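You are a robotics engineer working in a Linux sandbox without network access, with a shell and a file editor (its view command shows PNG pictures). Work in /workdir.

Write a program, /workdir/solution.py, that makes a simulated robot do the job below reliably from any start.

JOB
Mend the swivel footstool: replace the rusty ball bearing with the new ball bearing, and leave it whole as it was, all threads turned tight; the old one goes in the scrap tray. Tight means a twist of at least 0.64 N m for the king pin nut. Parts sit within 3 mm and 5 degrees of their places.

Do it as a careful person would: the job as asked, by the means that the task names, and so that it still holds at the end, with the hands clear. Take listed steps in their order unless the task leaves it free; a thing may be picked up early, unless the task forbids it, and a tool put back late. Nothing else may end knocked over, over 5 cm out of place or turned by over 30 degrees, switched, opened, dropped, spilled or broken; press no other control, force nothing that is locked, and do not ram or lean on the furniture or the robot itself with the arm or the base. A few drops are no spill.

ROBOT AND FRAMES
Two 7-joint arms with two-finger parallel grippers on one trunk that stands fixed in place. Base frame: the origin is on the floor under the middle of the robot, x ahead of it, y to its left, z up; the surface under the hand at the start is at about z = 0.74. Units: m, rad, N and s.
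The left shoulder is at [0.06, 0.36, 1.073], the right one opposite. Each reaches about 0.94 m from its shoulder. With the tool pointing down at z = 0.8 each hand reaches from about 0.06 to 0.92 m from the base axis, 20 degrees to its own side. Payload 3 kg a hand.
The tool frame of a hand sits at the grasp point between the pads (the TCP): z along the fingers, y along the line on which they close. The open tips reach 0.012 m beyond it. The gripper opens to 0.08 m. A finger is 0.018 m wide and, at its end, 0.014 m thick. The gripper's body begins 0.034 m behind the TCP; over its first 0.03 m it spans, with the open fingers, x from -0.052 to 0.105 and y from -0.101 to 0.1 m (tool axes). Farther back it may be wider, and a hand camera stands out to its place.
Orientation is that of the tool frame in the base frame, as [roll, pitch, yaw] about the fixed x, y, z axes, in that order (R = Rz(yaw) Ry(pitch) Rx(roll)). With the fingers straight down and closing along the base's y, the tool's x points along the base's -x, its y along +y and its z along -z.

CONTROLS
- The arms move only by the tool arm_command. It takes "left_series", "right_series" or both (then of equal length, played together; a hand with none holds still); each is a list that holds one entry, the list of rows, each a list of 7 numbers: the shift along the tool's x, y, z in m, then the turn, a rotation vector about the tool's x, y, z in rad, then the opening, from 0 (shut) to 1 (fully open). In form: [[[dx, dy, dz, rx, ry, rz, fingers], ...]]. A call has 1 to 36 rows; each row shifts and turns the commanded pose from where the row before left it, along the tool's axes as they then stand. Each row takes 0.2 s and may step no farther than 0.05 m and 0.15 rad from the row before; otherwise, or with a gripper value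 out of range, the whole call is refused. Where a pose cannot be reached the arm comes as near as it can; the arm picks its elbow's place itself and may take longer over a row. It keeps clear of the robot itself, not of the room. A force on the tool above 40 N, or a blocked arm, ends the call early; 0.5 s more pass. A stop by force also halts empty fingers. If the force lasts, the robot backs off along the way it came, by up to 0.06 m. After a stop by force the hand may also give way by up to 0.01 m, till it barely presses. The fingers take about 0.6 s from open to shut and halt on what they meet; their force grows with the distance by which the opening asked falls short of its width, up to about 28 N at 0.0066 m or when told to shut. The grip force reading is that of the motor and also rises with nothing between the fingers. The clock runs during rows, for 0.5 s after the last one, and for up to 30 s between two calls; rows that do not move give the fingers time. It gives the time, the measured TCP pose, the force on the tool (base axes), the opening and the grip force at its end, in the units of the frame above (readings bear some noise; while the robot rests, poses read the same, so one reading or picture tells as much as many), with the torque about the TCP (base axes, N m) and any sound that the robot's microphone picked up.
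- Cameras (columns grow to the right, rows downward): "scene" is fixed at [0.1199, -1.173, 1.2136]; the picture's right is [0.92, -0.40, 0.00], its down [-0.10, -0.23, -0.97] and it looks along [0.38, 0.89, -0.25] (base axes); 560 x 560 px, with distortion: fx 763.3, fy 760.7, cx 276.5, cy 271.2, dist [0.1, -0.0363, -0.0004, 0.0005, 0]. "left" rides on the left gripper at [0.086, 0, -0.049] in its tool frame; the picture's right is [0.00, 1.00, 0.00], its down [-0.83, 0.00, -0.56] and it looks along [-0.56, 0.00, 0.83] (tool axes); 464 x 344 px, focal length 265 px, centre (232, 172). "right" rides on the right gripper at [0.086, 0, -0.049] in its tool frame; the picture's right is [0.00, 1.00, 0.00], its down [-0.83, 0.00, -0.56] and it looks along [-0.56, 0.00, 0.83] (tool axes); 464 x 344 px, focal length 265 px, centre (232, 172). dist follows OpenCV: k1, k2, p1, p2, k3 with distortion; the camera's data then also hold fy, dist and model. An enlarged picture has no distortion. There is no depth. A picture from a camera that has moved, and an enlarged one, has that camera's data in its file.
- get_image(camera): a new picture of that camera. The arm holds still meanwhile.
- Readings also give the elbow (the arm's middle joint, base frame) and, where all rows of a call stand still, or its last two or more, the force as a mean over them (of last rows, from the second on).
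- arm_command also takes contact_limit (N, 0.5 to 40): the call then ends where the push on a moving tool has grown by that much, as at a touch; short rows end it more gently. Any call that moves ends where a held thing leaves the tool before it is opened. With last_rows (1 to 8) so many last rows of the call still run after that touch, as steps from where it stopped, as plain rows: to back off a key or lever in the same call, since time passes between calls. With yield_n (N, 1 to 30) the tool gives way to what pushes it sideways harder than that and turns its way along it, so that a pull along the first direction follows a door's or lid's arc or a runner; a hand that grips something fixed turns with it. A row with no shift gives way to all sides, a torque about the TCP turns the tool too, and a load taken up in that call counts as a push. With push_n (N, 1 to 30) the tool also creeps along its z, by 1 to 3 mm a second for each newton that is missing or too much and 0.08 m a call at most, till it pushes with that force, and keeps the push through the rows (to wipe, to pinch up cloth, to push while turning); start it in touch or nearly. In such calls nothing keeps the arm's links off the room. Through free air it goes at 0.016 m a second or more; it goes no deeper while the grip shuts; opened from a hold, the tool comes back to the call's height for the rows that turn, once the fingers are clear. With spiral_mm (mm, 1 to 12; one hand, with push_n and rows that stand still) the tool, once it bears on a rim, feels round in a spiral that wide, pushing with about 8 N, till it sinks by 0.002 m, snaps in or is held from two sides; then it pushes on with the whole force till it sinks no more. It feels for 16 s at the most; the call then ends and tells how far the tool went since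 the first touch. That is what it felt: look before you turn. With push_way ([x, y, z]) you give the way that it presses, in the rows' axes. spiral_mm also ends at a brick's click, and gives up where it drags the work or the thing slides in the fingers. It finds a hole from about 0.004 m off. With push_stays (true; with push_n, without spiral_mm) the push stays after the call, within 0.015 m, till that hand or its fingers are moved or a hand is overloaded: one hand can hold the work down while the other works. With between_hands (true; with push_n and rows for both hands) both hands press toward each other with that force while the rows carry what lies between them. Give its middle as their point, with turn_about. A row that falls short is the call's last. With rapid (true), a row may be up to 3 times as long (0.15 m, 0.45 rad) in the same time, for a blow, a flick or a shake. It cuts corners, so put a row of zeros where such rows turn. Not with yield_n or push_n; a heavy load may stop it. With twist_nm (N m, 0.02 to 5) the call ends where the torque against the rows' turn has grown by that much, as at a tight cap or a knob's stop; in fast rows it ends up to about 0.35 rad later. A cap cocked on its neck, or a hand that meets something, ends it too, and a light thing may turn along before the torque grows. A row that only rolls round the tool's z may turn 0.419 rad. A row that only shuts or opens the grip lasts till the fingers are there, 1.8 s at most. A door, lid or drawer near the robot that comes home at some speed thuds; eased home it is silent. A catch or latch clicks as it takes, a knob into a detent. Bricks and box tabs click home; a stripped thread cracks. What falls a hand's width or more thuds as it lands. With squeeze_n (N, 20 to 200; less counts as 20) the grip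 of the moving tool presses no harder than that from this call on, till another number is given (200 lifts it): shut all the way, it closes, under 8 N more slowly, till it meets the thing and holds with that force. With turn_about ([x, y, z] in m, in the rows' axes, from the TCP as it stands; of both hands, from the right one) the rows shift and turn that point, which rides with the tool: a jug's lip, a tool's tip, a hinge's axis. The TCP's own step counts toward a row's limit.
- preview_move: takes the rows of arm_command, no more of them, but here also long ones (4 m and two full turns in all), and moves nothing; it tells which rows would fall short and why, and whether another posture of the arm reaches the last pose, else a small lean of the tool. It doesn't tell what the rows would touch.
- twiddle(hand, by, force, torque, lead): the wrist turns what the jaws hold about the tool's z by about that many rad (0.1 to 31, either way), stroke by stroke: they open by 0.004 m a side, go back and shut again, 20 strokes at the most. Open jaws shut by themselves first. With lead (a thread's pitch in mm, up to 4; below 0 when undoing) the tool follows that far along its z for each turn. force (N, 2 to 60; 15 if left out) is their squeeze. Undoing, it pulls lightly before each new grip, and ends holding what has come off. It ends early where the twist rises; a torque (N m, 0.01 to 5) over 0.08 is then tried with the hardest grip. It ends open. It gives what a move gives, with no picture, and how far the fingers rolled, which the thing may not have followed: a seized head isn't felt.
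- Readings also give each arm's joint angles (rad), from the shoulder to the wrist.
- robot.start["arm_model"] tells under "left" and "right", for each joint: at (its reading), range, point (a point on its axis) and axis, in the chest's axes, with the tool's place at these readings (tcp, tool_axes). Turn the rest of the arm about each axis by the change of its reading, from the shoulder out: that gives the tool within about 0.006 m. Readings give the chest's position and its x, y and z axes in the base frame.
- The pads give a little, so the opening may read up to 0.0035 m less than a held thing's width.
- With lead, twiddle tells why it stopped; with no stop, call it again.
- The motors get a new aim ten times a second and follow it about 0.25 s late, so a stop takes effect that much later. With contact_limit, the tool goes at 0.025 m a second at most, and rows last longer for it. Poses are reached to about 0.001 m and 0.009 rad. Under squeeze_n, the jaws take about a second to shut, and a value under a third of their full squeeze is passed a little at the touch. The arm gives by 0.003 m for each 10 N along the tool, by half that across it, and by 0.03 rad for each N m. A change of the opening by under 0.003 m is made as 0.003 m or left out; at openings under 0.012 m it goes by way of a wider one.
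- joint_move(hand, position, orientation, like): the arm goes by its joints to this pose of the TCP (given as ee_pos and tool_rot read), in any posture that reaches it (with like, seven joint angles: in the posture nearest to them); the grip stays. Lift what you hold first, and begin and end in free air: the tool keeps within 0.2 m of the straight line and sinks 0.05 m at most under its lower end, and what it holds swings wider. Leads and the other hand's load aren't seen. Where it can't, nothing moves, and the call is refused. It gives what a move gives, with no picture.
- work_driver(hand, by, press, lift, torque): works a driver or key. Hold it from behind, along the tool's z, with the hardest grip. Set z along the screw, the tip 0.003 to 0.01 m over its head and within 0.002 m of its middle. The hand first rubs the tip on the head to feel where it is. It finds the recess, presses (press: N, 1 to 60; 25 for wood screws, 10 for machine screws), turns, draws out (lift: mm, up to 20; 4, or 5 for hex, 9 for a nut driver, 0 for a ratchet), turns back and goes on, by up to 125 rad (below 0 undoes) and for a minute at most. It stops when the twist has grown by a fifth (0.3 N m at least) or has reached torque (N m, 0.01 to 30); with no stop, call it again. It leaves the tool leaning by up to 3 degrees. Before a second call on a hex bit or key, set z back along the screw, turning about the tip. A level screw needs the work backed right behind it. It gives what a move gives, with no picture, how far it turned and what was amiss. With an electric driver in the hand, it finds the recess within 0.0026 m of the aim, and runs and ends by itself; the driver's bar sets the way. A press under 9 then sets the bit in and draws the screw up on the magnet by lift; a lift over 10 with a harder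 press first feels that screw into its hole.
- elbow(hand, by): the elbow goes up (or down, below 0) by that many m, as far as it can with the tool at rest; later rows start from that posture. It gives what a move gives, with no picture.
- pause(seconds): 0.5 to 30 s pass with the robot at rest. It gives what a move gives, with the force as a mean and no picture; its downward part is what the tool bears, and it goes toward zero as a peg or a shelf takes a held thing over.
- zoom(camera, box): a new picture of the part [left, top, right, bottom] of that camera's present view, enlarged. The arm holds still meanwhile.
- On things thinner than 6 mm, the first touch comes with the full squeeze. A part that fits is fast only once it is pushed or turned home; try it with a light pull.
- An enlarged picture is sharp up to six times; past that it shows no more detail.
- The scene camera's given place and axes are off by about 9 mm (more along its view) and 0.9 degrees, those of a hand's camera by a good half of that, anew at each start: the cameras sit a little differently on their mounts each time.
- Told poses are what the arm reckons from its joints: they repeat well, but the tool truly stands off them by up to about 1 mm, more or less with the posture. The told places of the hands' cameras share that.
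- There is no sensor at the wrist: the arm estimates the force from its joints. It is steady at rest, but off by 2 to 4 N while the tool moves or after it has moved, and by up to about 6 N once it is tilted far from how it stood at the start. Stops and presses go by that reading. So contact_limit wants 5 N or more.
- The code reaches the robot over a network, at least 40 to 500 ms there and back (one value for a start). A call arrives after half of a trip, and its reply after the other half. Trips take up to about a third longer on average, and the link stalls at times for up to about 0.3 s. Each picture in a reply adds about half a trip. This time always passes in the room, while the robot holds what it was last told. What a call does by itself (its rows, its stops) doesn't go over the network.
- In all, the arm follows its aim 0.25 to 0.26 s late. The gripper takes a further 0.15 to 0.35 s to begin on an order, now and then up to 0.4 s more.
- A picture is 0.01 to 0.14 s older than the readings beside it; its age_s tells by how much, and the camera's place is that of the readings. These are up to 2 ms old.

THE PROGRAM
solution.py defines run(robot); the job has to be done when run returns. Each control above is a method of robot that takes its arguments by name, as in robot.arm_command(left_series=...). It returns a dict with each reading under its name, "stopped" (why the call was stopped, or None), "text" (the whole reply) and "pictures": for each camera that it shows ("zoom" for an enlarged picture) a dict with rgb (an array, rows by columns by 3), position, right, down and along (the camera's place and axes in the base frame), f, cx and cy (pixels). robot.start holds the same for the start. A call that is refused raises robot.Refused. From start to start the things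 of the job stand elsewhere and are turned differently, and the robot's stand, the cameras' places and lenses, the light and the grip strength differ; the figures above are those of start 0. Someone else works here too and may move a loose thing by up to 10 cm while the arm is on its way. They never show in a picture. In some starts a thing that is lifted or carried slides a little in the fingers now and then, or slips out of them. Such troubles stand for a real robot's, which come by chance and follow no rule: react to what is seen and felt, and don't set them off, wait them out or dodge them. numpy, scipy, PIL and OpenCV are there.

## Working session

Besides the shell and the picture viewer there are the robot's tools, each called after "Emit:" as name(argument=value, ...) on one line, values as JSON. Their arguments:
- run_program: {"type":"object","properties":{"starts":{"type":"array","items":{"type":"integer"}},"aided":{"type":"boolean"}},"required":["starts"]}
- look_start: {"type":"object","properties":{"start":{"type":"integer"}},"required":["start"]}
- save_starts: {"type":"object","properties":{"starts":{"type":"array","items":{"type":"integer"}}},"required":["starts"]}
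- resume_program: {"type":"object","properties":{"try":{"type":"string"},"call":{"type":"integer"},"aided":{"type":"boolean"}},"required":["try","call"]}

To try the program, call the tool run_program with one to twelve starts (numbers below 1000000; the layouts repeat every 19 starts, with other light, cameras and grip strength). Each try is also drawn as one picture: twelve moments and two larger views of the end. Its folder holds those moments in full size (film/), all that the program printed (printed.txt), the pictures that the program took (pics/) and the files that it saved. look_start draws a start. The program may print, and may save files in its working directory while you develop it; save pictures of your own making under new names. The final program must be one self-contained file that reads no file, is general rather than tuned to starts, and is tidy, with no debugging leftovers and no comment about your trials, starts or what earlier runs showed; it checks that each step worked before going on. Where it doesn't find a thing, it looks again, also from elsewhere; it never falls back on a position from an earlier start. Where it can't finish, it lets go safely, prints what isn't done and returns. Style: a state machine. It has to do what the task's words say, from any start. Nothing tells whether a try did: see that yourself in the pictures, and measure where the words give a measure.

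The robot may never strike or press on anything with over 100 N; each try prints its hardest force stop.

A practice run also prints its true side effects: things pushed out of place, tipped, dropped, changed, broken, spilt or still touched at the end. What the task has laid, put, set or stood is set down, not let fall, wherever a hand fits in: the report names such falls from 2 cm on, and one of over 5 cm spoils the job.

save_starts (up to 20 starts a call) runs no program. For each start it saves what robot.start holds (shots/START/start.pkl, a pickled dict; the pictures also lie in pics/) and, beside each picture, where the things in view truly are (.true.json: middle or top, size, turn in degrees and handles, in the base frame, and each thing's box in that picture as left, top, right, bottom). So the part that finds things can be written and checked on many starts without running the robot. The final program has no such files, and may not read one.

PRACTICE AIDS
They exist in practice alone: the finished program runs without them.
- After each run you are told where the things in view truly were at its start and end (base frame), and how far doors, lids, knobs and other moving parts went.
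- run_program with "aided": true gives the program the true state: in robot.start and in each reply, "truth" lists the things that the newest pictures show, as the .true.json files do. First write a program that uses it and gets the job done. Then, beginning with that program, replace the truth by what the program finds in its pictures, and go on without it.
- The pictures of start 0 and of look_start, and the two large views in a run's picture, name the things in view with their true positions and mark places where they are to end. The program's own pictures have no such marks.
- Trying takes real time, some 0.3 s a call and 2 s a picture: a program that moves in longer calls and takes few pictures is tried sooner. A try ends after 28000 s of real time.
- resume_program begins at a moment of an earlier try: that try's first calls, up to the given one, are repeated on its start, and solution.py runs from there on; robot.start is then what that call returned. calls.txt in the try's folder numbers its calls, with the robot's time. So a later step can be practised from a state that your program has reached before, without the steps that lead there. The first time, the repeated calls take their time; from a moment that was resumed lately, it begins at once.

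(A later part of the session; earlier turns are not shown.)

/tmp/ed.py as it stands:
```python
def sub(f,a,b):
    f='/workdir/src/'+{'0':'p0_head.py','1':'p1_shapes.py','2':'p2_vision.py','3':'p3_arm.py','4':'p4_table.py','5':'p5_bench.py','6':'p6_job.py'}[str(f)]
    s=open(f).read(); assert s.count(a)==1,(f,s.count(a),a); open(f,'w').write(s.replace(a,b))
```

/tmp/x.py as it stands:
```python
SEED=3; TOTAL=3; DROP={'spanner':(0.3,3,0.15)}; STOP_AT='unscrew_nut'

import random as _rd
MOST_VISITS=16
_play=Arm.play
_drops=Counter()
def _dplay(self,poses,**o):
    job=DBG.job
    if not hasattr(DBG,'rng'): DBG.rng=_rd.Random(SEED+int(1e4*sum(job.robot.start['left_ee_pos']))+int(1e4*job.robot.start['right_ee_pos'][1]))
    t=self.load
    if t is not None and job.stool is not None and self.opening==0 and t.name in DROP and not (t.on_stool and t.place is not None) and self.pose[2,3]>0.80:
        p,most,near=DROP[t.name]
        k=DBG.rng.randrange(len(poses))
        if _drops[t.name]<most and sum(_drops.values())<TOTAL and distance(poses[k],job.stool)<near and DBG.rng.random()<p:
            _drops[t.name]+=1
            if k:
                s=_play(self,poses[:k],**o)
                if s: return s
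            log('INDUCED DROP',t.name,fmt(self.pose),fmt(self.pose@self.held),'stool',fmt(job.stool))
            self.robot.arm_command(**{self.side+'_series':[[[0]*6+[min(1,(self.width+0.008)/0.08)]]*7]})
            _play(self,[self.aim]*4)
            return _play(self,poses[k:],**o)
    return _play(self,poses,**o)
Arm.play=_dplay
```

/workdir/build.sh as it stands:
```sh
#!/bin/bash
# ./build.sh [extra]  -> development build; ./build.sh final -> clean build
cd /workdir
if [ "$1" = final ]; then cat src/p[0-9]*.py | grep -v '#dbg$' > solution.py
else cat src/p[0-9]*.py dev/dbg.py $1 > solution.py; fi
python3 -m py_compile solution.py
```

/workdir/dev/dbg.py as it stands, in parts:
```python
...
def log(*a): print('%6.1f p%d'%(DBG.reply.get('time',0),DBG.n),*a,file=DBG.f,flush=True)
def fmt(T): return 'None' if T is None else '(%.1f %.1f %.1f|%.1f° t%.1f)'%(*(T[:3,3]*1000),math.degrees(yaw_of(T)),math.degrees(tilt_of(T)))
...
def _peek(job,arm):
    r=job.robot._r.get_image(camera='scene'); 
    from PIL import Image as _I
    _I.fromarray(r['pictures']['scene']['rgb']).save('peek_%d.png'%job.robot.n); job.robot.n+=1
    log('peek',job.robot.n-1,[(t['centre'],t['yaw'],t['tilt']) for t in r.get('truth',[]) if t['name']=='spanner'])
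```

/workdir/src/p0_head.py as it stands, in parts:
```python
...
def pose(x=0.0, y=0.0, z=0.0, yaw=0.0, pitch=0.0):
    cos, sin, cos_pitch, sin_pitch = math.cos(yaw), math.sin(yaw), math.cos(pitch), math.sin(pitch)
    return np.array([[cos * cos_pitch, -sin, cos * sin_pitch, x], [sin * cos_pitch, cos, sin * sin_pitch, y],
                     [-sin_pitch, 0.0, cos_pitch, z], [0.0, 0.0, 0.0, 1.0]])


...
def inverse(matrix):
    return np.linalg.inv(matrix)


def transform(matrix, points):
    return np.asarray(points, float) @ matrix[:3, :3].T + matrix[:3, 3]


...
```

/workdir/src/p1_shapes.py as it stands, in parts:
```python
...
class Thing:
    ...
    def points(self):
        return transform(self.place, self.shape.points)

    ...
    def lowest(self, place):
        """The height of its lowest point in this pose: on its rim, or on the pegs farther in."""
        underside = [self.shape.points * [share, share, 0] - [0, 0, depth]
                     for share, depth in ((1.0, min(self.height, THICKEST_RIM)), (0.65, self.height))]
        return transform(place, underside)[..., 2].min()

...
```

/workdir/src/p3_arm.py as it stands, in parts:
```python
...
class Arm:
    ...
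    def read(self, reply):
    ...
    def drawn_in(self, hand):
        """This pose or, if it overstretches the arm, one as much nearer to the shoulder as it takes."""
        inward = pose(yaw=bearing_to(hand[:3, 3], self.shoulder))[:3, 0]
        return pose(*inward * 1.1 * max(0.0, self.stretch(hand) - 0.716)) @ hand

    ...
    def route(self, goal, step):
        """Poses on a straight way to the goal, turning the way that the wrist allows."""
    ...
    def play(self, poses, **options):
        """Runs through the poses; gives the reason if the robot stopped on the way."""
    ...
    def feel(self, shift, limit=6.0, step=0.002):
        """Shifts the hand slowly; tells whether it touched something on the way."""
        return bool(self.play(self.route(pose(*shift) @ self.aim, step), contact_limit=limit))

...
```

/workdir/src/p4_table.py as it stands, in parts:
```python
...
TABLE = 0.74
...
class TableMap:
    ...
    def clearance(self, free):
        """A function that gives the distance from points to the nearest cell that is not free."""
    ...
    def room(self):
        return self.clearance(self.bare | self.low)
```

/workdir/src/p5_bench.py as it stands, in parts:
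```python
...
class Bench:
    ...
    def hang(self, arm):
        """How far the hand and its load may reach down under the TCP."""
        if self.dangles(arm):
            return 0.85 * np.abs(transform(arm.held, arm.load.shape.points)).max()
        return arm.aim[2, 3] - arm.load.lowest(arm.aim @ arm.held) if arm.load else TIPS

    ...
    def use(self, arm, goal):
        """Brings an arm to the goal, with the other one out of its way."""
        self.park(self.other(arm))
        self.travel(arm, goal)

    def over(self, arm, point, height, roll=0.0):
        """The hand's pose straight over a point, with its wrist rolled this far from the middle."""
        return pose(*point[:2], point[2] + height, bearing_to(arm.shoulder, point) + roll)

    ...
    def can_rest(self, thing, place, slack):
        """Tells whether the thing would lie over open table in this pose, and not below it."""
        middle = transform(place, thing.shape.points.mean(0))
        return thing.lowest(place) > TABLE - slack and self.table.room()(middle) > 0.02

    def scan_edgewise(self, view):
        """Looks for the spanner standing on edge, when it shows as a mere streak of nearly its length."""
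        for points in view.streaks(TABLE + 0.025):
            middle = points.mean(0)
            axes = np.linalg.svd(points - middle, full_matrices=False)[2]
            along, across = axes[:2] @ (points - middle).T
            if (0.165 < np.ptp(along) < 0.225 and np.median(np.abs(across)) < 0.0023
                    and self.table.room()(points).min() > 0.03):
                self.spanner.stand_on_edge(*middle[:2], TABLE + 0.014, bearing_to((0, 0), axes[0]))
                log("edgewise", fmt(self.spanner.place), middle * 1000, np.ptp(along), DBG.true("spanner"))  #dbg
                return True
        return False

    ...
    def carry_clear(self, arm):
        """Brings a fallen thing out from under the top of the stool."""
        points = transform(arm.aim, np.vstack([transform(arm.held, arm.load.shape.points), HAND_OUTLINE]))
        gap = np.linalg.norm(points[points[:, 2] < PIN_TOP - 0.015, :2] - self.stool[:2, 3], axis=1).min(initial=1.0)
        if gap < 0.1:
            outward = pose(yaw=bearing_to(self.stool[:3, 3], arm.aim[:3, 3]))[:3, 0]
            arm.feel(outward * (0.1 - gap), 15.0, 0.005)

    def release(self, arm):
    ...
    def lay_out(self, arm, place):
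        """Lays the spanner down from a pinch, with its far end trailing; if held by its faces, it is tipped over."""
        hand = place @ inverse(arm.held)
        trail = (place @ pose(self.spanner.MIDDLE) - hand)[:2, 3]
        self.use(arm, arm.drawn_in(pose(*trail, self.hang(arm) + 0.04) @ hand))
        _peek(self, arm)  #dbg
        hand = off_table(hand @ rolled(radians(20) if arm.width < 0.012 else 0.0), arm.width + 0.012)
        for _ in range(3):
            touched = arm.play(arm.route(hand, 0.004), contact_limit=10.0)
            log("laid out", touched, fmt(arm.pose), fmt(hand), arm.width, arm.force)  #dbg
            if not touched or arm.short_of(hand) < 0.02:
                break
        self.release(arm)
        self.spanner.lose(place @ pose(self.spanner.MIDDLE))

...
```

```bash
cd /workdir; cp -r src /tmp/src_041; python3 - <<'EOF'
exec(open('dev/ed.py').read())
sub(5,'''        middle = transform(place, thing.shape.points.mean(0))
        return thing.lowest(place) > TABLE - slack and self.table.room()(middle) > 0.02
''','''        return thing.lowest(place) > TABLE - slack and self.table.is_open(transform(place, thing.shape.points))
''')
sub(5,'''            if (0.165 < np.ptp(along) < 0.225 and np.median(np.abs(across)) < 0.0023
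                    and self.table.room()(points).min() > 0.03):
''','''            if 0.165 < np.ptp(along) < 0.225 and np.median(np.abs(across)) < 0.0023 and self.table.is_open(points):
''')
sub(4,'''        return self.clearance(self.bare | self.low)
''','''        return self.clearance(self.bare | self.low)

    def is_open(self, points):
        """Tells whether most of these points lie over the table, away from its edge and from tall things."""
        return np.median(self.room()(points)) > 0.012
''')
sub(5,'''            arm.feel(outward * (0.1 - gap), 15.0, 0.005)
''','''            arm.play(arm.route(arm.drawn_in(pose(*outward * (0.1 - gap)) @ arm.aim), 0.005), contact_limit=15.0)
''')
sub(5,'''        """Lays the spanner down from a pinch, with its far end trailing; if held by its faces, it is tipped over."""
        hand = place @ inverse(arm.held)
        trail = (place @ pose(self.spanner.MIDDLE) - hand)[:2, 3]
        self.use(arm, arm.drawn_in(pose(*trail, self.hang(arm) + 0.04) @ hand))
        _peek(self, arm)  #dbg
''','''        """Lays the spanner down from a pinch, on an arc round its far end; if held by its faces, it is tipped over."""
        hand = place @ inverse(arm.held)
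        far = max((transform(place, self.spanner.shape.points * [1, 0, 0]) - hand[:3, 3])[:, :2], key=np.linalg.norm)
        self.use(arm, arm.drawn_in(pose(*far, np.linalg.norm(far) + 0.04) @ hand))
        _peek(self, arm)  #dbg
        arm.feel((0, 0, -0.045), step=0.004)
        height = arm.pose[2, 3] - hand[2, 3]
        arm.play([arm.drawn_in(pose(*far * (1 - math.cos(angle)), height * math.sin(angle)) @ hand)
                  for angle in np.linspace(pi / 2, 0.2, 35)], contact_limit=15.0)
        log("arc", "%.0f of %.0f" % (1000 * height, 1000 * np.linalg.norm(far)), fmt(arm.pose), arm.force)  #dbg
''')
EOF
cat src/p1_shapes.py; cat dev/x_drop.py; cat dev/dbg.py
```

```text
# ---------------------------------------------------------------- shapes

Outline = namedtuple("Outline", "points tangents walls slack")
FINGER_SECTIONS = ([(-0.001, -0.013), (0.015, -0.013), (0.017, 0.012), (-0.001, 0.012)],
                   [(-0.001, 0.012), (0.017, 0.008), (0.045, 0.035), (0.0, 0.035)])


def line(start, end, count, z=0.0):
    start, end = np.array([*start, z]), np.array([*end, z])
    points = start + np.linspace(0.08, 0.92, count)[:, None] * (end - start)
    return points, np.tile((end - start) / np.linalg.norm(end - start), (count, 1)), np.zeros((count, 3))


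def arc(radius, count, centre=(0, 0), degrees=(0, 360), z=0.0):
    angles = np.radians(np.interp(np.arange(count) + 0.5, [0, count], degrees))
    cos, sin, zero = np.cos(angles), np.sin(angles), np.zeros(count)
    points = np.stack([centre[0] + radius * cos, centre[1] + radius * sin, zero + z], 1)
    return points, np.stack([-sin, cos, zero], 1), np.zeros((count, 3))


def lower_edge(curve, depth):
    """The foot of the wall under a curve that runs anticlockwise round a thing."""
    points, tangents, _ = curve
    return points - [0, 0, depth], tangents, np.cross(tangents, [0, 0, 1])


def moved(curves, matrix):
    turn = matrix[:3, :3].T
    return [(transform(matrix, points), tangents @ turn, walls @ turn) for points, tangents, walls in curves]


def repeated(curves, times):
    return [curve for k in range(times) for curve in moved(curves, pose(yaw=2 * pi * k / times))]


def outline(curves, slack=0.3):
    """Joins curves drawn in millimetres; slack is how far the true edges may stray from them."""
    points, tangents, walls = (np.vstack(column) for column in zip(*curves))
    return Outline(points / 1000, tangents, walls, slack / 1000)


def slot(y):
    return [line((-33, y - 14), (27.7, y - 14), 14), line((-33, y + 14), (27.7, y + 14), 14),
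            line((-40, y - 7), (-40, y + 7), 5),
            arc(7, 3, (-33, y + 7), (90, 180)), arc(7, 3, (-33, y - 7), (180, 270)),
            arc(12.3, 5, (27.7, y + 1.7), (0, 90)), arc(12.3, 5, (27.7, y - 1.7), (270, 360))]


SLOTS = outline(slot(29) + slot(-29))
SEAT = outline(slot(29) + slot(-29) + [arc(115, 110, z=-2)], slack=2.0)
NUT_FLAT = line((8.63, -5), (8.63, 5), 8)
NUT = outline(repeated([NUT_FLAT, lower_edge(NUT_FLAT, 8.15)], 6) + [arc(5.33, 24)], slack=0.2)
PIN = outline([arc(4, 28), lower_edge(arc(5, 28), 2.2), lower_edge(arc(5, 28), 8)], slack=0.2)
FEET = outline(repeated([line((70, -13), (140, -13), 10), line((140, -13), (140, 13), 4),
                         line((140, 13), (70, 13), 10)], 4), slack=1.5)
JAW_TURN = radians(16)
JAW_CURVES = moved([line((-5, 8.9), (13.7, 8.9), 14), line((-5, -8.9), (13.7, -8.9), 14),
                    line((-9.3, 1.5), (-5, 8.9), 5), line((-9.3, -1.5), (-5, -8.9), 5),
                    arc(19.3, 42, (-1.85, 0), (50, 310))], pose(yaw=JAW_TURN))
JAW = outline(JAW_CURVES + moved([arc(19.3, 20, (-1.85, 0), (115, 215))], pose(yaw=JAW_TURN)), slack=0.4)
SHANK = [line((x0, side * w0 - 2.3), (x1, side * w1 - 2.3), count, z=-2) for side in (-1, 1)
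         for x0, w0, x1, w1, count in ((-165, 7.6, -100, 8.2, 16), (-100, 8.2, -40, 9, 14), (-40, 9, -22, 11.2, 5))]
SPANNER = outline(JAW_CURVES + SHANK + [arc(14, 22, (-185, -2.3), z=4), arc(9.8, 16, (-185, -2.3), z=4)], slack=1.0)
TRAY_SIDES = [line((-60, -50), (60, -50), 16), line((60, -50), (60, 50), 14)]
TRAY = outline(repeated(TRAY_SIDES + [lower_edge(side, 25) for side in TRAY_SIDES]
                        + [line((-57, -47), (57, -47), 16), line((57, -47), (57, 47), 14)], 2), slack=1.0)


def disc(radius, bore, thickness):
    rim = arc(radius, 56)
    return outline([rim, lower_edge(rim, thickness), arc(bore, 28)])


BEARING = disc(25, 6.5, 7.5)
RING = disc(28, 6.5, 9)
CROSS_EDGES = [line((12, -12), (90, -12), 16), line((90, -12), (90, 12), 5), line((90, 12), (12, 12), 16)]
CROSS = outline(repeated(CROSS_EDGES + [lower_edge(edge, 8) for edge in CROSS_EDGES] + [arc(4.5, 12, (75, 0))], 4)
                + [arc(6.6, 16)], slack=0.4)

MIRROR = np.diag([1.0, -1.0, 1.0, 1.0])
THICKEST_RIM = 0.017

# The base's feet, gussets, column and cup, as points under the top of the king pin.
BASE_BODY = outline(repeated([line((15, y), (145, y), 22, -114) for y in (-13, 0, 13)]
                             + [line((15, 0), (15 + reach, 0), 5, -55 - 1.2 * reach) for reach in range(5, 50, 8)], 4)
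                    + [arc(17, 12, z=z) for z in range(-140, -40, 15)] + [arc(31, 28, z=z) for z in (-48, -36)]).points
SEAT_BODY = outline([arc(radius, radius // 2) for radius in range(20, 110, 15)]).points


def carried(shape, matrix):
    """An outline as it lies in another frame."""
    return Outline(*moved([shape[:3]], matrix)[0], shape.slack)


def surroundings(shape, place, margin):
    """Points that frame an outline, with a margin all round."""
    points = transform(place, shape.points)
    return np.vstack([points + [dx, dy, 0] for dx in (-margin, margin) for dy in (-margin, margin)])


class Thing:
    """A thing of the job: its shape, how it is held, and where it is thought to be.

    height:    of its top face over the table it lies on
    cell:      the grid on which its outline is matched from close by
    period:    the turn after which it looks the same, 0 if it is round
    footprint: discs (x, radius) that cover it and the open fingers round it
    grips:     poses of the hand in its frame; width is what the fingers then span
    standoff:  how far over a grip the hand must be to see all of it
    seated:    the height of its top face over the king pin's top, on the stool
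    tumbles:   how it may lie after a fall: its tilt, and which of its sides is down, in degrees
    """

    def __init__(self, name, shape, height, cell, period, footprint, grips=(), width=0.0, standoff=0.06,
                 seated=None, detail=None, tumbles=()):
        self.name, self.shape, self.height, self.cell, self.period = name, shape, height, cell, period
        self.footprint, self.grips, self.width, self.standoff = footprint, grips, width, standoff
        self.seated, self.detail, self.tumbles = seated, detail or shape, list(tumbles)
        self.least_width = width - 0.008
        self.place = self.last_seen = self.home = None
        self.on_stool = False
        self.failed_grips = []

    def lose(self, last_seen):
        self.place, self.last_seen = None, last_seen

    def points(self):
        return transform(self.place, self.shape.points)

    def makeshift_grips(self):
        """Grips that serve to bring it out of a tight spot."""
        return [grip @ pose(pitch=radians(lean)) for lean in (0, -10, -18, 15, 30) for grip in self.grips]

    def turn_step(self, cell):
        """A turn that is small enough for matching on this grid."""
        points, tangents = self.shape.points - self.shape.points.mean(0), self.shape.tangents
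        return 1.6 * cell / max(np.abs((points * tangents).sum(1)).max(), 5 * cell)

    def turns(self, cell, span=None):
        """The turns to try in matching, over the span or all round."""
        if not self.period:
            return [0.0]
        step = self.turn_step(cell)
        if span is None:
            return list(np.arange(0, self.period, step))
        count = math.ceil(span / step)
        return list(np.arange(-count, count + 1) * step)

    def lowest(self, place):
        """The height of its lowest point in this pose: on its rim, or on the pegs farther in."""
        underside = [self.shape.points * [share, share, 0] - [0, 0, depth]
                     for share, depth in ((1.0, min(self.height, THICKEST_RIM)), (0.65, self.height))]
        return transform(place, underside)[..., 2].min()

    def all_round(self, places, cell):
        """These poses, set down on a surface at height 0 and swung all round its origin."""
        return [pose(z=-self.lowest(place), yaw=yaw) @ place
                for place in places for yaw in np.arange(0, 2 * pi, self.turn_step(cell))]

    def flat_rests(self, cell):
        """Its poses when it lies flat on a surface at height 0."""
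        return [pose(z=self.height, yaw=turn) for turn in self.turns(cell)]

    def tipped_rests(self, cell):
        """Its poses when it leans or stands on edge on a surface at height 0."""
        return self.all_round([pose(pitch=tilt) @ pose(yaw=side) for tilt, side in np.radians(self.tumbles)], cell)

    def propped_rests(self, cell):
        """Its poses when it is propped up steeply against something that stands at the origin."""
        return []

    def alike(self, place):
        """The poses in which the thing lies just as it does in this one."""
        step = {0: pi / 12, pi / 3: pi / 3}.get(self.period, 2 * pi)
        return [place @ pose(yaw=k * step) for k in range(round(2 * pi / step))]


class Spanner(Thing):
    """The spanner, whose jaw points to the other side when it has fallen on its back."""

    MIDDLE = -0.085

    def __init__(self):
        super().__init__("spanner", SPANNER, 0.0064, 0.0015, 2 * pi,
                         [(0, 0.035), (-0.08, 0.045), (-0.13, 0.035), (-0.18, 0.03)],
                         grips=[pose(-0.082, -0.0023, 0.007, pi)], width=0.018, standoff=0.12, detail=JAW,
                         tumbles=[*product((10, 22), (0, 180)), *product((30, 55), (90, 270))])
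        self.jaw_turn, self.least_width = JAW_TURN, 0.002

    def propped_rests(self, cell):
        return self.all_round([pose(0.085, pitch=radians(tilt)) @ rolled(radians(roll)) @ pose(yaw=end) @ pose(0.092)
                               for tilt in (35, 47) for end in (0, pi) for roll in (0, -40, 40, -85, 85)], cell)

    def turn_over(self):
        self.shape, self.detail = carried(self.shape, MIRROR), carried(self.detail, MIRROR)
        self.grips, self.jaw_turn = [MIRROR @ self.grips[0] @ MIRROR], -self.jaw_turn

    def makeshift_grips(self):
        return []

    def width_at(self, along):
        """What the fingers span when they close across it this far from the jaw."""
        return np.ptp(self.shape.points[np.abs(self.shape.points[:, 0] - along) < 0.011, 1])

    def hold_at(self, along):
        self.grips = [pose(np.clip(along, -0.09, -0.072), *self.grips[0][1:3, 3], pi)]

    def balance(self, droop):
        """Moves the grip along the shank, toward the end that has sunk."""
        self.hold_at(self.grips[0][0, 3] - math.copysign(0.005, droop))

    def stand_on_edge(self, x, y, z, yaw):
        """Notes that it stands on edge, with its middle at this point."""
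        self.place = pose(x, y, z, yaw) @ rolled(pi / 2) @ pose(-self.MIDDLE)



import random as _rd
MOST_VISITS=16
_play=Arm.play
_drops=Counter()
def _dplay(self,poses,**o):
    job=DBG.job
    if not hasattr(DBG,'rng'): DBG.rng=_rd.Random(SEED+int(1e4*sum(job.robot.start['left_ee_pos']))+int(1e4*job.robot.start['right_ee_pos'][1]))
    t=self.load
    if t is not None and job.stool is not None and self.opening==0 and t.name in DROP and not (t.on_stool and t.place is not None) and self.pose[2,3]>0.80:
        p,most,near=DROP[t.name]
        k=DBG.rng.randrange(len(poses))
        if _drops[t.name]<most and sum(_drops.values())<TOTAL and distance(poses[k],job.stool)<near and DBG.rng.random()<p:
            _drops[t.name]+=1
            if k:
                s=_play(self,poses[:k],**o)
                if s: return s
            log('INDUCED DROP',t.name,fmt(self.pose),fmt(self.pose@self.held),'stool',fmt(job.stool))
            self.robot.arm_command(**{self.side+'_series':[[[0]*6+[min(1,(self.width+0.008)/0.08)]]*7]})
            _play(self,[self.aim]*4)
            return _play(self,poses[k:],**o)
    return _play(self,poses,**o)
Arm.play=_dplay
np.set_printoptions(precision=2, suppress=True, linewidth=200)
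import pickle as _pk, time as _tm
class _D:
    def __init__(s): s.reply={}; s.n=0; s.truth=[]; s.f=open('log.txt','w'); s.meta=[]; s.t0=_tm.time()
    def picture(s,reply,arm):
        s.n+=1; s.truth=reply.get('truth',[])
        p=[v for v in reply['pictures'].values()][0]
        s.meta.append(dict(n=s.n,side=arm.side,width=arm.width,mount=arm.camera.mount.copy(),on_hand=arm.camera.on_hand,hand=arm.pose,tints=list(arm.camera.table_tints),position=np.array(p['position']),f=p['f'],truth=s.truth))
        _pk.dump(s.meta,open('meta.pkl','wb'))
    def true(s,name):
        return ' '.join('TRUE(%s %s° tilt %s)'%(' '.join('%.0f'%(1000*c) for c in t['centre']),t['yaw'],t['tilt']) for t in s.truth if t['name']==_NAMES.get(name) and 'centre' in t)
_NAMES={'seat':'round wooden seat','nut':'king pin nut','cross':'seat cross','ring':'bearing ring','rusty bearing':'rusty ball bearing','new bearing':'new ball bearing','spanner':'spanner','tray':'scrap tray','base':'footstool base','king pin':'footstool base'}
DBG=_D()
def log(*a): print('%6.1f p%d'%(DBG.reply.get('time',0),DBG.n),*a,file=DBG.f,flush=True)
def fmt(T): return 'None' if T is None else '(%.1f %.1f %.1f|%.1f° t%.1f)'%(*(T[:3,3]*1000),math.degrees(yaw_of(T)),math.degrees(tilt_of(T)))
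import faulthandler as _fh, traceback as _tb, resource as _rs
_fh.enable(DBG.f)
RESUME=None; STOP_AT=None; CALL0=0
_STATIC={'name','shape','height','cell','period','footprint','grips','width','standoff','seated','detail','robot','team','lookouts','things','arms','sweep','mishaps','roll_sense','tumbles','mishaps'}
class _Proxy:
    def __init__(s,r): s._r=r; s.n=CALL0; s.start=r.start; s.Refused=r.Refused
    def __getattr__(s,k):
        f=getattr(s._r,k)
        def g(**kw):
            s.n+=1
            return f(**kw)
        return g
def _objs(job): return {**{'T'+t.name:t for t in job.things+[job.base]},**{'A'+a.side:a for a in job.arms},**{'C'+a.side:a.camera for a in job.arms},'table':job.table,'job':job}
def _state(job,state,stop=True):
    DBG.state=state
    log('STATE',state.__name__,'call',job.robot.n,'real %.0f'%(_tm.time()-DBG.t0),'rss %d'%(_rs.getrusage(0).ru_maxrss/1000))
    objs=_objs(job); it=job.interrupted; job.interrupted=it and it.__name__; ids={id(o):k for k,o in objs.items()}
    class P(_pk.Pickler):
        def persistent_id(s,o): return ids.get(id(o))
    data={k:{a:(tuple(v) if isinstance(v,Outline) else v) for a,v in o.__dict__.items() if (a not in _STATIC or (a=='width' and k[0]=='A') or (k=='Tspanner' and a in('shape','detail','grips'))) and not (k=='table' and a=='points')} for k,o in objs.items()}
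    with open('state_%d.pkl'%job.robot.n,'wb') as f: P(f).dump((state.__name__,data))
    job.interrupted=it
    if stop and state.__name__==STOP_AT: raise _Done()
class _Done(Exception): pass
def _resume(job,state):
    DBG.job=job
    if not RESUME: return state
    objs=_objs(job)
    class U(_pk.Unpickler):
        def persistent_load(s,k): return objs[k]
    name,data=U(open(RESUME,'rb')).load()
    for k,d in data.items(): objs[k].__dict__.update(d)
    job.spanner.shape,job.spanner.detail=Outline(*job.spanner.shape),Outline(*job.spanner.detail)
    job.interrupted=job.interrupted and getattr(job,job.interrupted)
    for a in job.arms: a.read(DBG.now)
    return getattr(job,name)
_run=run
def run(robot):
    robot=_Proxy(robot); DBG.now=robot.start
    if RESUME: robot.start=_pk.load(open(RESUME.rsplit('/',1)[0]+'/start.pkl','rb'))
    _pk.dump({k:v for k,v in robot.start.items()},open('start.pkl','wb'))
    try: _run(robot)
    except _Done: pass
    except BaseException:
        log(_tb.format_exc()); raise
    log('END real %.0f'%(_tm.time()-DBG.t0))
def _checkpoint(job): _state(job,DBG.state,False)

def _peek(job,arm):
    r=job.robot._r.get_image(camera='scene'); 
    from PIL import Image as _I
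    _I.fromarray(r['pictures']['scene']['rgb']).save('peek_%d.png'%job.robot.n); job.robot.n+=1
    log('peek',job.robot.n-1,[(t['centre'],t['yaw'],t['tilt']) for t in r.get('truth',[]) if t['name']=='spanner'])
```

```bash
cd /workdir; (echo "SEED=11; TOTAL=3; DROP={'nut':(0.08,1,0.6),'cross':(0.08,1,0.6),'ring':(0.09,1,0.6),'rusty bearing':(0.14,1,0.6),'new bearing':(0.1,1,0.6),'seat':(0.05,1,0.6)}; STOP_AT=None"; cat dev/x_drop.py) > /tmp/x.py; ./build.sh /tmp/x.py
```

```text
(no output)
```

Emit:
run_program(starts=[59,60,61,62,63,64,65,66,67,68,69,70], aided=true)

```text
start 59: the program ran to its end; ended at 1367 s after 694 calls; force stops 0; side effects: none; picture: runs/042_start59/film.png
truly, at the start (base frame, m): footstool base middle [0.785, 0.167, 0.812], turned -19.0 degrees; new ball bearing middle [0.701, -0.126, 0.745], turned -69.0 degrees; seat cross middle [0.785, 0.167, 0.871], turned -19.0 degrees; round wooden seat middle [0.785, 0.167, 0.886], turned -19.0 degrees; swivel scrap top [0.677, -0.242, 0.744], turned -90.0 degrees; spanner middle [0.556, -0.2, 0.745], turned -75.0 degrees; scrap tray middle [0.677, -0.242, 0.752], turned -90.0 degrees
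truly, at the end (base frame, m): footstool base middle [0.785, 0.173, 0.812], turned -21.0 degrees; bearing ring middle [0.786, 0.173, 0.862], turned -33.0 degrees; seat cross middle [0.786, 0.173, 0.871], turned -21.0 degrees; round wooden seat middle [0.786, 0.173, 0.886], turned -21.0 degrees; king pin nut middle [0.785, 0.173, 0.88], turned 98.0 degrees; rusty ball bearing middle [0.676, -0.241, 0.749], turned -91.0 degrees; swivel scrap top [0.677, -0.242, 0.744], turned -90.0 degrees; spanner middle [0.559, -0.199, 0.745], turned -77.0 degrees
Trying again, since the seat slipped out of the fingers.
Trying again, since the spanner slipped out of the fingers.
Trying again, since the new bearing is not where it was.
Trying again, since the new bearing slipped out of the fingers.
Trying again, since the ring slipped out of the fingers.
Trying again, since the jaw came off the nut.
Trying again, since the spanner slipped out of the fingers.
The footstool is mended.

start 60: the program ran to its end; ended at 1162 s after 565 calls; force stops 1, the hardest at 40 N; side effects: none; picture: runs/042_start60/film.png
truly, at the start (base frame, m): footstool base middle [0.606, 0.281, 0.812], turned -8.0 degrees; new ball bearing middle [0.717, 0.013, 0.745], turned -103.0 degrees; seat cross middle [0.606, 0.281, 0.871], turned -8.0 degrees; round wooden seat middle [0.606, 0.281, 0.886], turned -8.0 degrees; swivel scrap top [0.711, -0.14, 0.744], turned -92.0 degrees; spanner middle [0.587, -0.025, 0.745], turned -109.0 degrees; scrap tray middle [0.711, -0.14, 0.752], turned -92.0 degrees; leaflet middle [0.9, -0.04, 0.873], turned -90.0 degrees
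truly, at the end (base frame, m): footstool base middle [0.605, 0.282, 0.812], turned -7.0 degrees; bearing ring middle [0.605, 0.282, 0.862], turned -3.0 degrees; seat cross middle [0.605, 0.281, 0.871], turned -7.0 degrees; round wooden seat middle [0.606, 0.282, 0.886], turned -7.0 degrees; rusty ball bearing middle [0.711, -0.14, 0.749], turned -93.0 degrees; swivel scrap top [0.711, -0.14, 0.744], turned -92.0 degrees
Trying again, since the ring slipped out of the fingers.
Trying again, since the rusty bearing slipped out of the fingers.
Trying again, since the rusty bearing is not where it was.
Trying again, since the new bearing slipped out of the fingers.
The footstool is mended.

start 61: the program ran to its end; ended at 788 s after 382 calls; force stops 0; side effects: none; picture: runs/042_start61/film.png
truly, at the start (base frame, m): footstool base middle [0.677, 0.189, 0.812], turned -85.0 degrees; new ball bearing middle [0.762, -0.062, 0.745], turned -79.0 degrees; bearing ring middle [0.677, 0.189, 0.862], turned -85.0 degrees; seat cross middle [0.677, 0.189, 0.871], turned -85.0 degrees; round wooden seat middle [0.677, 0.189, 0.886], turned -85.0 degrees; king pin nut middle [0.677, 0.189, 0.88], turned -85.0 degrees; rusty ball bearing middle [0.677, 0.189, 0.853], turned -85.0 degrees; swivel scrap top [0.794, -0.294, 0.744], turned -103.0 degrees; spanner middle [0.609, -0.216, 0.745], turned -56.0 degrees; scrap tray middle [0.794, -0.294, 0.752], turned -103.0 degrees; leaflet middle [0.979, -0.199, 0.873], turned -91.0 degrees
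truly, at the end (base frame, m): footstool base middle [0.676, 0.192, 0.812], turned -84.0 degrees; new ball bearing middle [0.762, -0.062, 0.745], turned -79.0 degrees; bearing ring middle [0.639, 0.561, 0.744], turned 163.0 degrees; seat cross middle [0.415, 0.141, 0.744], turned -137.0 degrees; round wooden seat middle [0.431, 0.485, 0.763], turned 19.0 degrees; king pin nut middle [0.476, 0.273, 0.744], turned -71.0 degrees; rusty ball bearing middle [0.676, 0.192, 0.853], turned -79.0 degrees; swivel scrap top [0.794, -0.294, 0.744], turned -103.0 degrees; spanner middle [0.663, 0.446, 0.745], turned -141.0 degrees
Trying again, since the spanner slipped out of the fingers.
Trying again, since the ring slipped out of the fingers.
Trying again, since the left arm was stopped: stopped in row 5 (left hand): the arm was blocked; the commanded pose is now the measured one.
Trying again, since the left arm was stopped: stopped in row 6 (left hand): the arm was blocked (hand on something outside); the commanded pose is now the measured one.
Trying again, since the left arm was stopped: stopped in row 5 (left hand): the arm was blocked; the commanded pose is now the measured one.
Trying again, since the left arm was stopped: stopped in row 5 (left hand): the arm was blocked; the commanded pose is now the measured one.
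Trying again, since the left arm was stopped: stopped in row 6 (left hand): the arm was blocked; the commanded pose is now the measured one.
Trying again, since the left arm was stopped: stopped in row 6 (left hand): the arm was blocked; the commanded pose is now the measured one.
Trying again, since the left arm was stopped: stopped in row 5 (left hand): the arm was blocked; the commanded pose is now the measured one.
Trying again, since the left arm was stopped: stopped in row 6 (left hand): the arm was blocked (hand on something outside); the commanded pose is now the measured one.
Trying again, since the left arm was stopped: stopped in row 2 (left hand): the arm was blocked (hand on something outside); the commanded pose is now the measured one.
Trying again, since the left arm was stopped: stopped in row 2 (left hand): the arm was blocked; the commanded pose is now the measured one.
Trying again, since the left arm was stopped: stopped in row 6 (left hand): the arm was blocked; the commanded pose is now the measured one.
Trying again, since the left arm was stopped: stopped in row 6 (left hand): the arm was blocked; the commanded pose is now the measured one.
Trying again, since the left arm was stopped: stopped in row 6 (left hand): the arm was blocked (hand on something outside); the commanded pose is now the measured one.
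Trying again, since the left arm was stopped: stopped in row 6 (left hand): the arm was blocked (hand on something outside); the commanded pose is now the measured one.
Leaving a step undone, since it does not come right.
Not done: the rusty bearing is not in the tray; the new bearing is not in the stool; the nut is not tightened; the spanner is not back in its place; the seat is not back on.

start 62: the program ran to its end; ended at 1595 s after 827 calls; force stops 0; side effects: none; picture: runs/042_start62/film.png
truly, at the start (base frame, m): footstool base middle [0.77, 0.299, 0.812], turned -82.0 degrees; new ball bearing middle [0.767, -0.019, 0.745], turned -123.0 degrees; bearing ring middle [0.77, 0.299, 0.862], turned -82.0 degrees; seat cross middle [0.77, 0.299, 0.871], turned -82.0 degrees; round wooden seat middle [0.77, 0.299, 0.886], turned -82.0 degrees; rusty ball bearing middle [0.77, 0.299, 0.853], turned -82.0 degrees; swivel scrap top [0.769, -0.163, 0.744], turned -115.0 degrees; spanner middle [0.618, -0.084, 0.745], turned -79.0 degrees
truly, at the end (base frame, m): footstool base middle [0.769, 0.299, 0.812], turned -82.0 degrees; new ball bearing middle [0.77, 0.299, 0.853], turned -66.0 degrees; bearing ring middle [0.77, 0.298, 0.862], turned -108.0 degrees; seat cross middle [0.77, 0.298, 0.871], turned -81.0 degrees; round wooden seat middle [0.77, 0.298, 0.886], turned -81.0 degrees; rusty ball bearing middle [0.769, -0.164, 0.749], turned 170.0 degrees; swivel scrap top [0.769, -0.163, 0.744], turned -115.0 degrees
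Trying again, since the seat finds no rest there.
Trying again, since the seat slipped out of the fingers.
Trying again, since the rusty bearing slipped out of the fingers.
Trying again, since the new bearing slipped out of the fingers.
Trying again, since the new bearing is not where it was.
Trying again, since the new bearing is not where it was.
Trying again, since the new bearing is not where it was.
Trying again, since the new bearing is not where it was.
Trying again, since the new bearing is not where it was.
Trying again, since the ring slipped out of the fingers.
Trying again, since the spanner slipped out of the fingers.
Trying again, since the fingers missed the spanner.
Trying again, since the fingers missed the spanner.
Trying again, since the fingers missed the spanner.
The footstool is mended.

start 63: the program ran to its end; ended at 1280 s after 661 calls; force stops 0; side effects: none; picture: runs/042_start63/film.png
truly, at the start (base frame, m): footstool base middle [0.579, 0.332, 0.812], turned -44.0 degrees; new ball bearing middle [0.632, 0.056, 0.745], turned -81.0 degrees; seat cross middle [0.579, 0.332, 0.871], turned -44.0 degrees; round wooden seat middle [0.579, 0.332, 0.886], turned -44.0 degrees; swivel scrap top [0.64, -0.137, 0.744], turned -97.0 degrees; leaflet middle [0.837, -0.138, 0.873], turned -95.0 degrees; scrap tray middle [0.64, -0.137, 0.752], turned -97.0 degrees; spanner middle [0.51, -0.008, 0.745], turned -79.0 degrees
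truly, at the end (base frame, m): footstool base middle [0.579, 0.328, 0.812], turned -44.0 degrees; bearing ring middle [0.579, 0.328, 0.862], turned -49.0 degrees; seat cross middle [0.579, 0.328, 0.871], turned -130.0 degrees; round wooden seat middle [0.579, 0.328, 0.886], turned -41.0 degrees; king pin nut middle [0.579, 0.328, 0.88], turned -4.0 degrees; rusty ball bearing middle [0.641, -0.137, 0.749], turned -54.0 degrees; swivel scrap top [0.64, -0.137, 0.744], turned -97.0 degrees
Trying again, since the nut slipped out of the fingers.
Trying again, since the cross slipped out of the fingers.
Trying again, since the rusty bearing slipped out of the fingers.
Trying again, since the cross slipped out of the fingers.
Trying again, since the spanner slipped out of the fingers.
Trying again, since the spanner slipped out of the fingers.
The footstool is mended.

start 64: the program ran to its end; ended at 1736 s after 849 calls; force stops 0; side effects: swivel worn was dropped, not set down; swivel race was dropped, not set down; swivel bearing was dropped, not set down; picture: runs/042_start64/film.png
truly, at the start (base frame, m): footstool base middle [0.585, 0.172, 0.812], turned -20.0 degrees; new ball bearing middle [0.69, -0.076, 0.745], turned -119.0 degrees; seat cross middle [0.585, 0.172, 0.871], turned -20.0 degrees; round wooden seat middle [0.585, 0.172, 0.886], turned -20.0 degrees; swivel scrap top [0.692, -0.274, 0.744], turned -99.0 degrees; leaflet middle [0.911, -0.228, 0.873], turned -93.0 degrees; spanner middle [0.578, -0.211, 0.745], turned -86.0 degrees; scrap tray middle [0.692, -0.274, 0.752], turned -99.0 degrees
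truly, at the end (base frame, m): footstool base middle [0.585, 0.172, 0.812], turned -19.0 degrees; new ball bearing middle [0.585, 0.172, 0.853], turned 91.0 degrees; bearing ring middle [0.585, 0.172, 0.862], turned -17.0 degrees; seat cross middle [0.584, 0.172, 0.871], turned -43.0 degrees; round wooden seat middle [0.385, 0.47, 0.763], turned 78.0 degrees; king pin nut middle [0.585, 0.172, 0.88], turned 105.0 degrees; rusty ball bearing middle [0.694, -0.274, 0.749], turned -83.0 degrees; swivel scrap top [0.692, -0.274, 0.744], turned -99.0 degrees; spanner middle [0.585, 0.252, 0.823], turned -92.0 degrees
Trying again, since the rusty bearing slipped out of the fingers.
Trying again, since the new bearing slipped out of the fingers.
Trying again, since the ring slipped out of the fingers.
Trying again, since the right arm was stopped: stopped in row 12 (right hand): the arm was blocked; the commanded pose is now the measured one.
Trying again, since the right arm fell short of its way.
Trying again, since the right arm fell short of its way.
Trying again, since the right arm fell short of its way.
Trying again, since the right arm fell short of its way.
Trying again, since the right arm fell short of its way.
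Trying again, since the right arm fell short of its way.
Trying again, since the spanner slipped out of the fingers.
Trying again, since the right arm fell short of its way.
Trying again, since the right arm fell short of its way.
Trying again, since the right arm fell short of its way.
Trying again, since the spanner slipped out of the fingers.
Leaving a step undone, since it does not come right.
Not done: the nut is not tightened; the spanner is not back in its place; the seat is not back on.

start 65: the program ran to its end; ended at 1398 s after 726 calls; force stops 0; side effects: swivel worn on the floor; swivel worn was dropped, not set down; picture: runs/042_start65/film.png
truly, at the start (base frame, m): footstool base middle [0.589, 0.23, 0.812], turned -43.0 degrees; new ball bearing middle [0.599, -0.096, 0.745], turned -106.0 degrees; bearing ring middle [0.589, 0.23, 0.862], turned -43.0 degrees; seat cross middle [0.589, 0.23, 0.871], turned -43.0 degrees; round wooden seat middle [0.589, 0.23, 0.886], turned -43.0 degrees; king pin nut middle [0.589, 0.23, 0.88], turned -43.0 degrees; rusty ball bearing middle [0.589, 0.23, 0.853], turned -43.0 degrees; swivel scrap top [0.645, -0.206, 0.744], turned -90.0 degrees; spanner middle [0.507, -0.103, 0.745], turned -81.0 degrees; scrap tray middle [0.645, -0.206, 0.752], turned -90.0 degrees
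truly, at the end (base frame, m): footstool base middle [0.585, 0.233, 0.812], turned -42.0 degrees; new ball bearing middle [0.585, 0.232, 0.853], turned -91.0 degrees; bearing ring middle [0.585, 0.232, 0.862], turned -43.0 degrees; seat cross middle [0.585, 0.233, 0.871], turned -42.0 degrees; round wooden seat middle [0.585, 0.234, 0.886], turned -42.0 degrees; king pin nut middle [0.585, 0.233, 0.88], turned 51.0 degrees; swivel scrap top [0.645, -0.206, 0.744], turned -90.0 degrees
Trying again, since the spanner slipped out of the fingers.
Trying again, since the rusty bearing slipped out of the fingers.
Trying again, since the rusty bearing slipped out of the fingers.
Leaving a step undone, since the rusty bearing is nowhere to be seen.
Trying again, since the seat slipped out of the fingers.
Not done: the rusty bearing is not in the tray.

start 66: the program ran to its end; ended at 1501 s after 747 calls; force stops 0; side effects: none; picture: runs/042_start66/film.png
truly, at the start (base frame, m): footstool base middle [0.682, 0.331, 0.812], turned -91.0 degrees; new ball bearing middle [0.793, 0.135, 0.745], turned -85.0 degrees; seat cross middle [0.682, 0.331, 0.871], turned -91.0 degrees; round wooden seat middle [0.682, 0.331, 0.886], turned -91.0 degrees; king pin nut middle [0.682, 0.331, 0.88], turned -91.0 degrees; swivel scrap top [0.737, -0.062, 0.744], turned -93.0 degrees; spanner middle [0.613, -0.03, 0.745], turned -82.0 degrees
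truly, at the end (base frame, m): footstool base middle [0.68, 0.335, 0.812], turned -90.0 degrees; new ball bearing middle [0.68, 0.335, 0.853], turned -87.0 degrees; bearing ring middle [0.681, 0.335, 0.862], turned -101.0 degrees; seat cross middle [0.681, 0.335, 0.871], turned -90.0 degrees; round wooden seat middle [0.681, 0.336, 0.886], turned -90.0 degrees; king pin nut middle [0.68, 0.335, 0.88], turned -119.0 degrees; rusty ball bearing middle [0.738, -0.062, 0.749], turned -168.0 degrees; swivel scrap top [0.737, -0.062, 0.744], turned -93.0 degrees
Trying again, since the seat slipped out of the fingers.
Trying again, since the spanner slipped out of the fingers.
Trying again, since the ring slipped out of the fingers.
Trying again, since the rusty bearing slipped out of the fingers.
Trying again, since the nut is not where it was.
Trying again, since the spanner slipped out of the fingers.
The footstool is mended.

start 67: the program ran to its end; ended at 1440 s after 736 calls; force stops 1, the hardest at 40 N; side effects: none; picture: runs/042_start67/film.png
truly, at the start (base frame, m): footstool base middle [0.64, 0.352, 0.812], turned -121.0 degrees; new ball bearing middle [0.699, 0.08, 0.745], turned -105.0 degrees; seat cross middle [0.64, 0.352, 0.871], turned -121.0 degrees; round wooden seat middle [0.64, 0.352, 0.886], turned -121.0 degrees; king pin nut middle [0.64, 0.352, 0.88], turned -121.0 degrees; swivel scrap top [0.755, -0.107, 0.744], turned -104.0 degrees; spanner middle [0.579, 0.014, 0.745], turned -117.0 degrees
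truly, at the end (base frame, m): footstool base middle [0.633, 0.343, 0.812], turned -119.0 degrees; bearing ring middle [0.633, 0.343, 0.862], turned -122.0 degrees; seat cross middle [0.634, 0.343, 0.871], turned -121.0 degrees; round wooden seat middle [0.634, 0.343, 0.886], turned -120.0 degrees; rusty ball bearing middle [0.753, -0.106, 0.749], turned -179.0 degrees; swivel scrap top [0.755, -0.107, 0.744], turned -104.0 degrees
Trying again, since the jaw did not go onto the nut.
Trying again, since the jaw did not go onto the nut.
Trying again, since the jaw did not go onto the nut.
Trying again, since the rusty bearing slipped out of the fingers.
Trying again, since the new bearing slipped out of the fingers.
Trying again, since the new bearing is not where it was.
Trying again, since the ring slipped out of the fingers.
Trying again, since the jaw did not go onto the nut.
Trying again, since the jaw did not go onto the nut.
Trying again, since the jaw did not go onto the nut.
The footstool is mended.

start 68: the program ran to its end; ended at 1206 s after 576 calls; force stops 0; side effects: none; picture: runs/042_start68/film.png
truly, at the start (base frame, m): footstool base middle [0.684, 0.239, 0.812], turned -82.0 degrees; new ball bearing middle [0.624, -0.063, 0.745], turned -105.0 degrees; bearing ring middle [0.684, 0.239, 0.862], turned -82.0 degrees; seat cross middle [0.684, 0.239, 0.871], turned -82.0 degrees; round wooden seat middle [0.684, 0.239, 0.886], turned -82.0 degrees; king pin nut middle [0.684, 0.239, 0.88], turned -82.0 degrees; rusty ball bearing middle [0.684, 0.239, 0.853], turned -82.0 degrees; swivel scrap top [0.708, -0.272, 0.744], turned -91.0 degrees; leaflet middle [0.898, -0.206, 0.873], turned -85.0 degrees;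 scrap tray middle [0.708, -0.272, 0.752], turned -91.0 degrees; spanner middle [0.497, -0.076, 0.745], turned -66.0 degrees
truly, at the end (base frame, m): footstool base middle [0.683, 0.241, 0.812], turned -81.0 degrees; new ball bearing middle [0.683, 0.241, 0.853], turned -86.0 degrees; bearing ring middle [0.683, 0.241, 0.862], turned -61.0 degrees; seat cross middle [0.683, 0.242, 0.871], turned -80.0 degrees; round wooden seat middle [0.683, 0.242, 0.886], turned -81.0 degrees; king pin nut middle [0.683, 0.241, 0.88], turned 52.0 degrees; rusty ball bearing middle [0.706, -0.271, 0.749], turned -158.0 degrees; swivel scrap top [0.708, -0.272, 0.744], turned -91.0 degrees
Trying again, since the seat slipped out of the fingers.
Trying again, since the rusty bearing slipped out of the fingers.
Trying again, since the ring slipped out of the fingers.
The footstool is mended.

start 69: the program ran to its end; ended at 1309 s after 592 calls; force stops 0; side effects: none; picture: runs/042_start69/film.png
truly, at the start (base frame, m): footstool base middle [0.683, 0.345, 0.812], turned -93.0 degrees; new ball bearing middle [0.755, 0.024, 0.745], turned -76.0 degrees; seat cross middle [0.683, 0.345, 0.871], turned -93.0 degrees; round wooden seat middle [0.683, 0.345, 0.886], turned -93.0 degrees; king pin nut middle [0.683, 0.345, 0.88], turned -93.0 degrees; swivel scrap top [0.737, -0.114, 0.744], turned -110.0 degrees; spanner middle [0.59, 0.031, 0.745], turned -106.0 degrees
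truly, at the end (base frame, m): footstool base middle [0.682, 0.348, 0.812], turned -92.0 degrees; bearing ring middle [0.682, 0.348, 0.862], turned -96.0 degrees; seat cross middle [0.683, 0.348, 0.871], turned -94.0 degrees; round wooden seat middle [0.683, 0.348, 0.886], turned -93.0 degrees; king pin nut middle [0.682, 0.348, 0.88], turned 0.0 degrees; rusty ball bearing middle [0.737, -0.113, 0.749], turned 160.0 degrees; swivel scrap top [0.737, -0.114, 0.744], turned -110.0 degrees
Trying again, since the new bearing slipped out of the fingers.
Trying again, since the ring slipped out of the fingers.
Trying again, since the nut slipped out of the fingers.
Trying again, since the spanner slipped out of the fingers.
The footstool is mended.

start 70: the program ran to its end; ended at 1356 s after 642 calls; force stops 0; side effects: none; picture: runs/042_start70/film.png
truly, at the start (base frame, m): footstool base middle [0.584, 0.256, 0.812], turned -39.0 degrees; new ball bearing middle [0.701, -0.005, 0.745], turned -67.0 degrees; bearing ring middle [0.584, 0.256, 0.862], turned -39.0 degrees; seat cross middle [0.584, 0.256, 0.871], turned -39.0 degrees; round wooden seat middle [0.584, 0.256, 0.886], turned -39.0 degrees; swivel scrap top [0.661, -0.246, 0.744], turned -98.0 degrees; spanner middle [0.487, -0.126, 0.745], turned -80.0 degrees
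truly, at the end (base frame, m): footstool base middle [0.58, 0.26, 0.812], turned -37.0 degrees; bearing ring middle [0.58, 0.26, 0.862], turned -56.0 degrees; seat cross middle [0.58, 0.261, 0.871], turned -37.0 degrees; round wooden seat middle [0.58, 0.261, 0.886], turned -37.0 degrees; king pin nut middle [0.58, 0.26, 0.88], turned 111.0 degrees; rusty ball bearing middle [0.66, -0.246, 0.749], turned 46.0 degrees; swivel scrap top [0.661, -0.246, 0.744], turned -98.0 degrees
Trying again, since the spanner sits badly in the fingers.
Trying again, since the rusty bearing slipped out of the fingers.
Trying again, since the new bearing slipped out of the fingers.
The footstool is mended.
```

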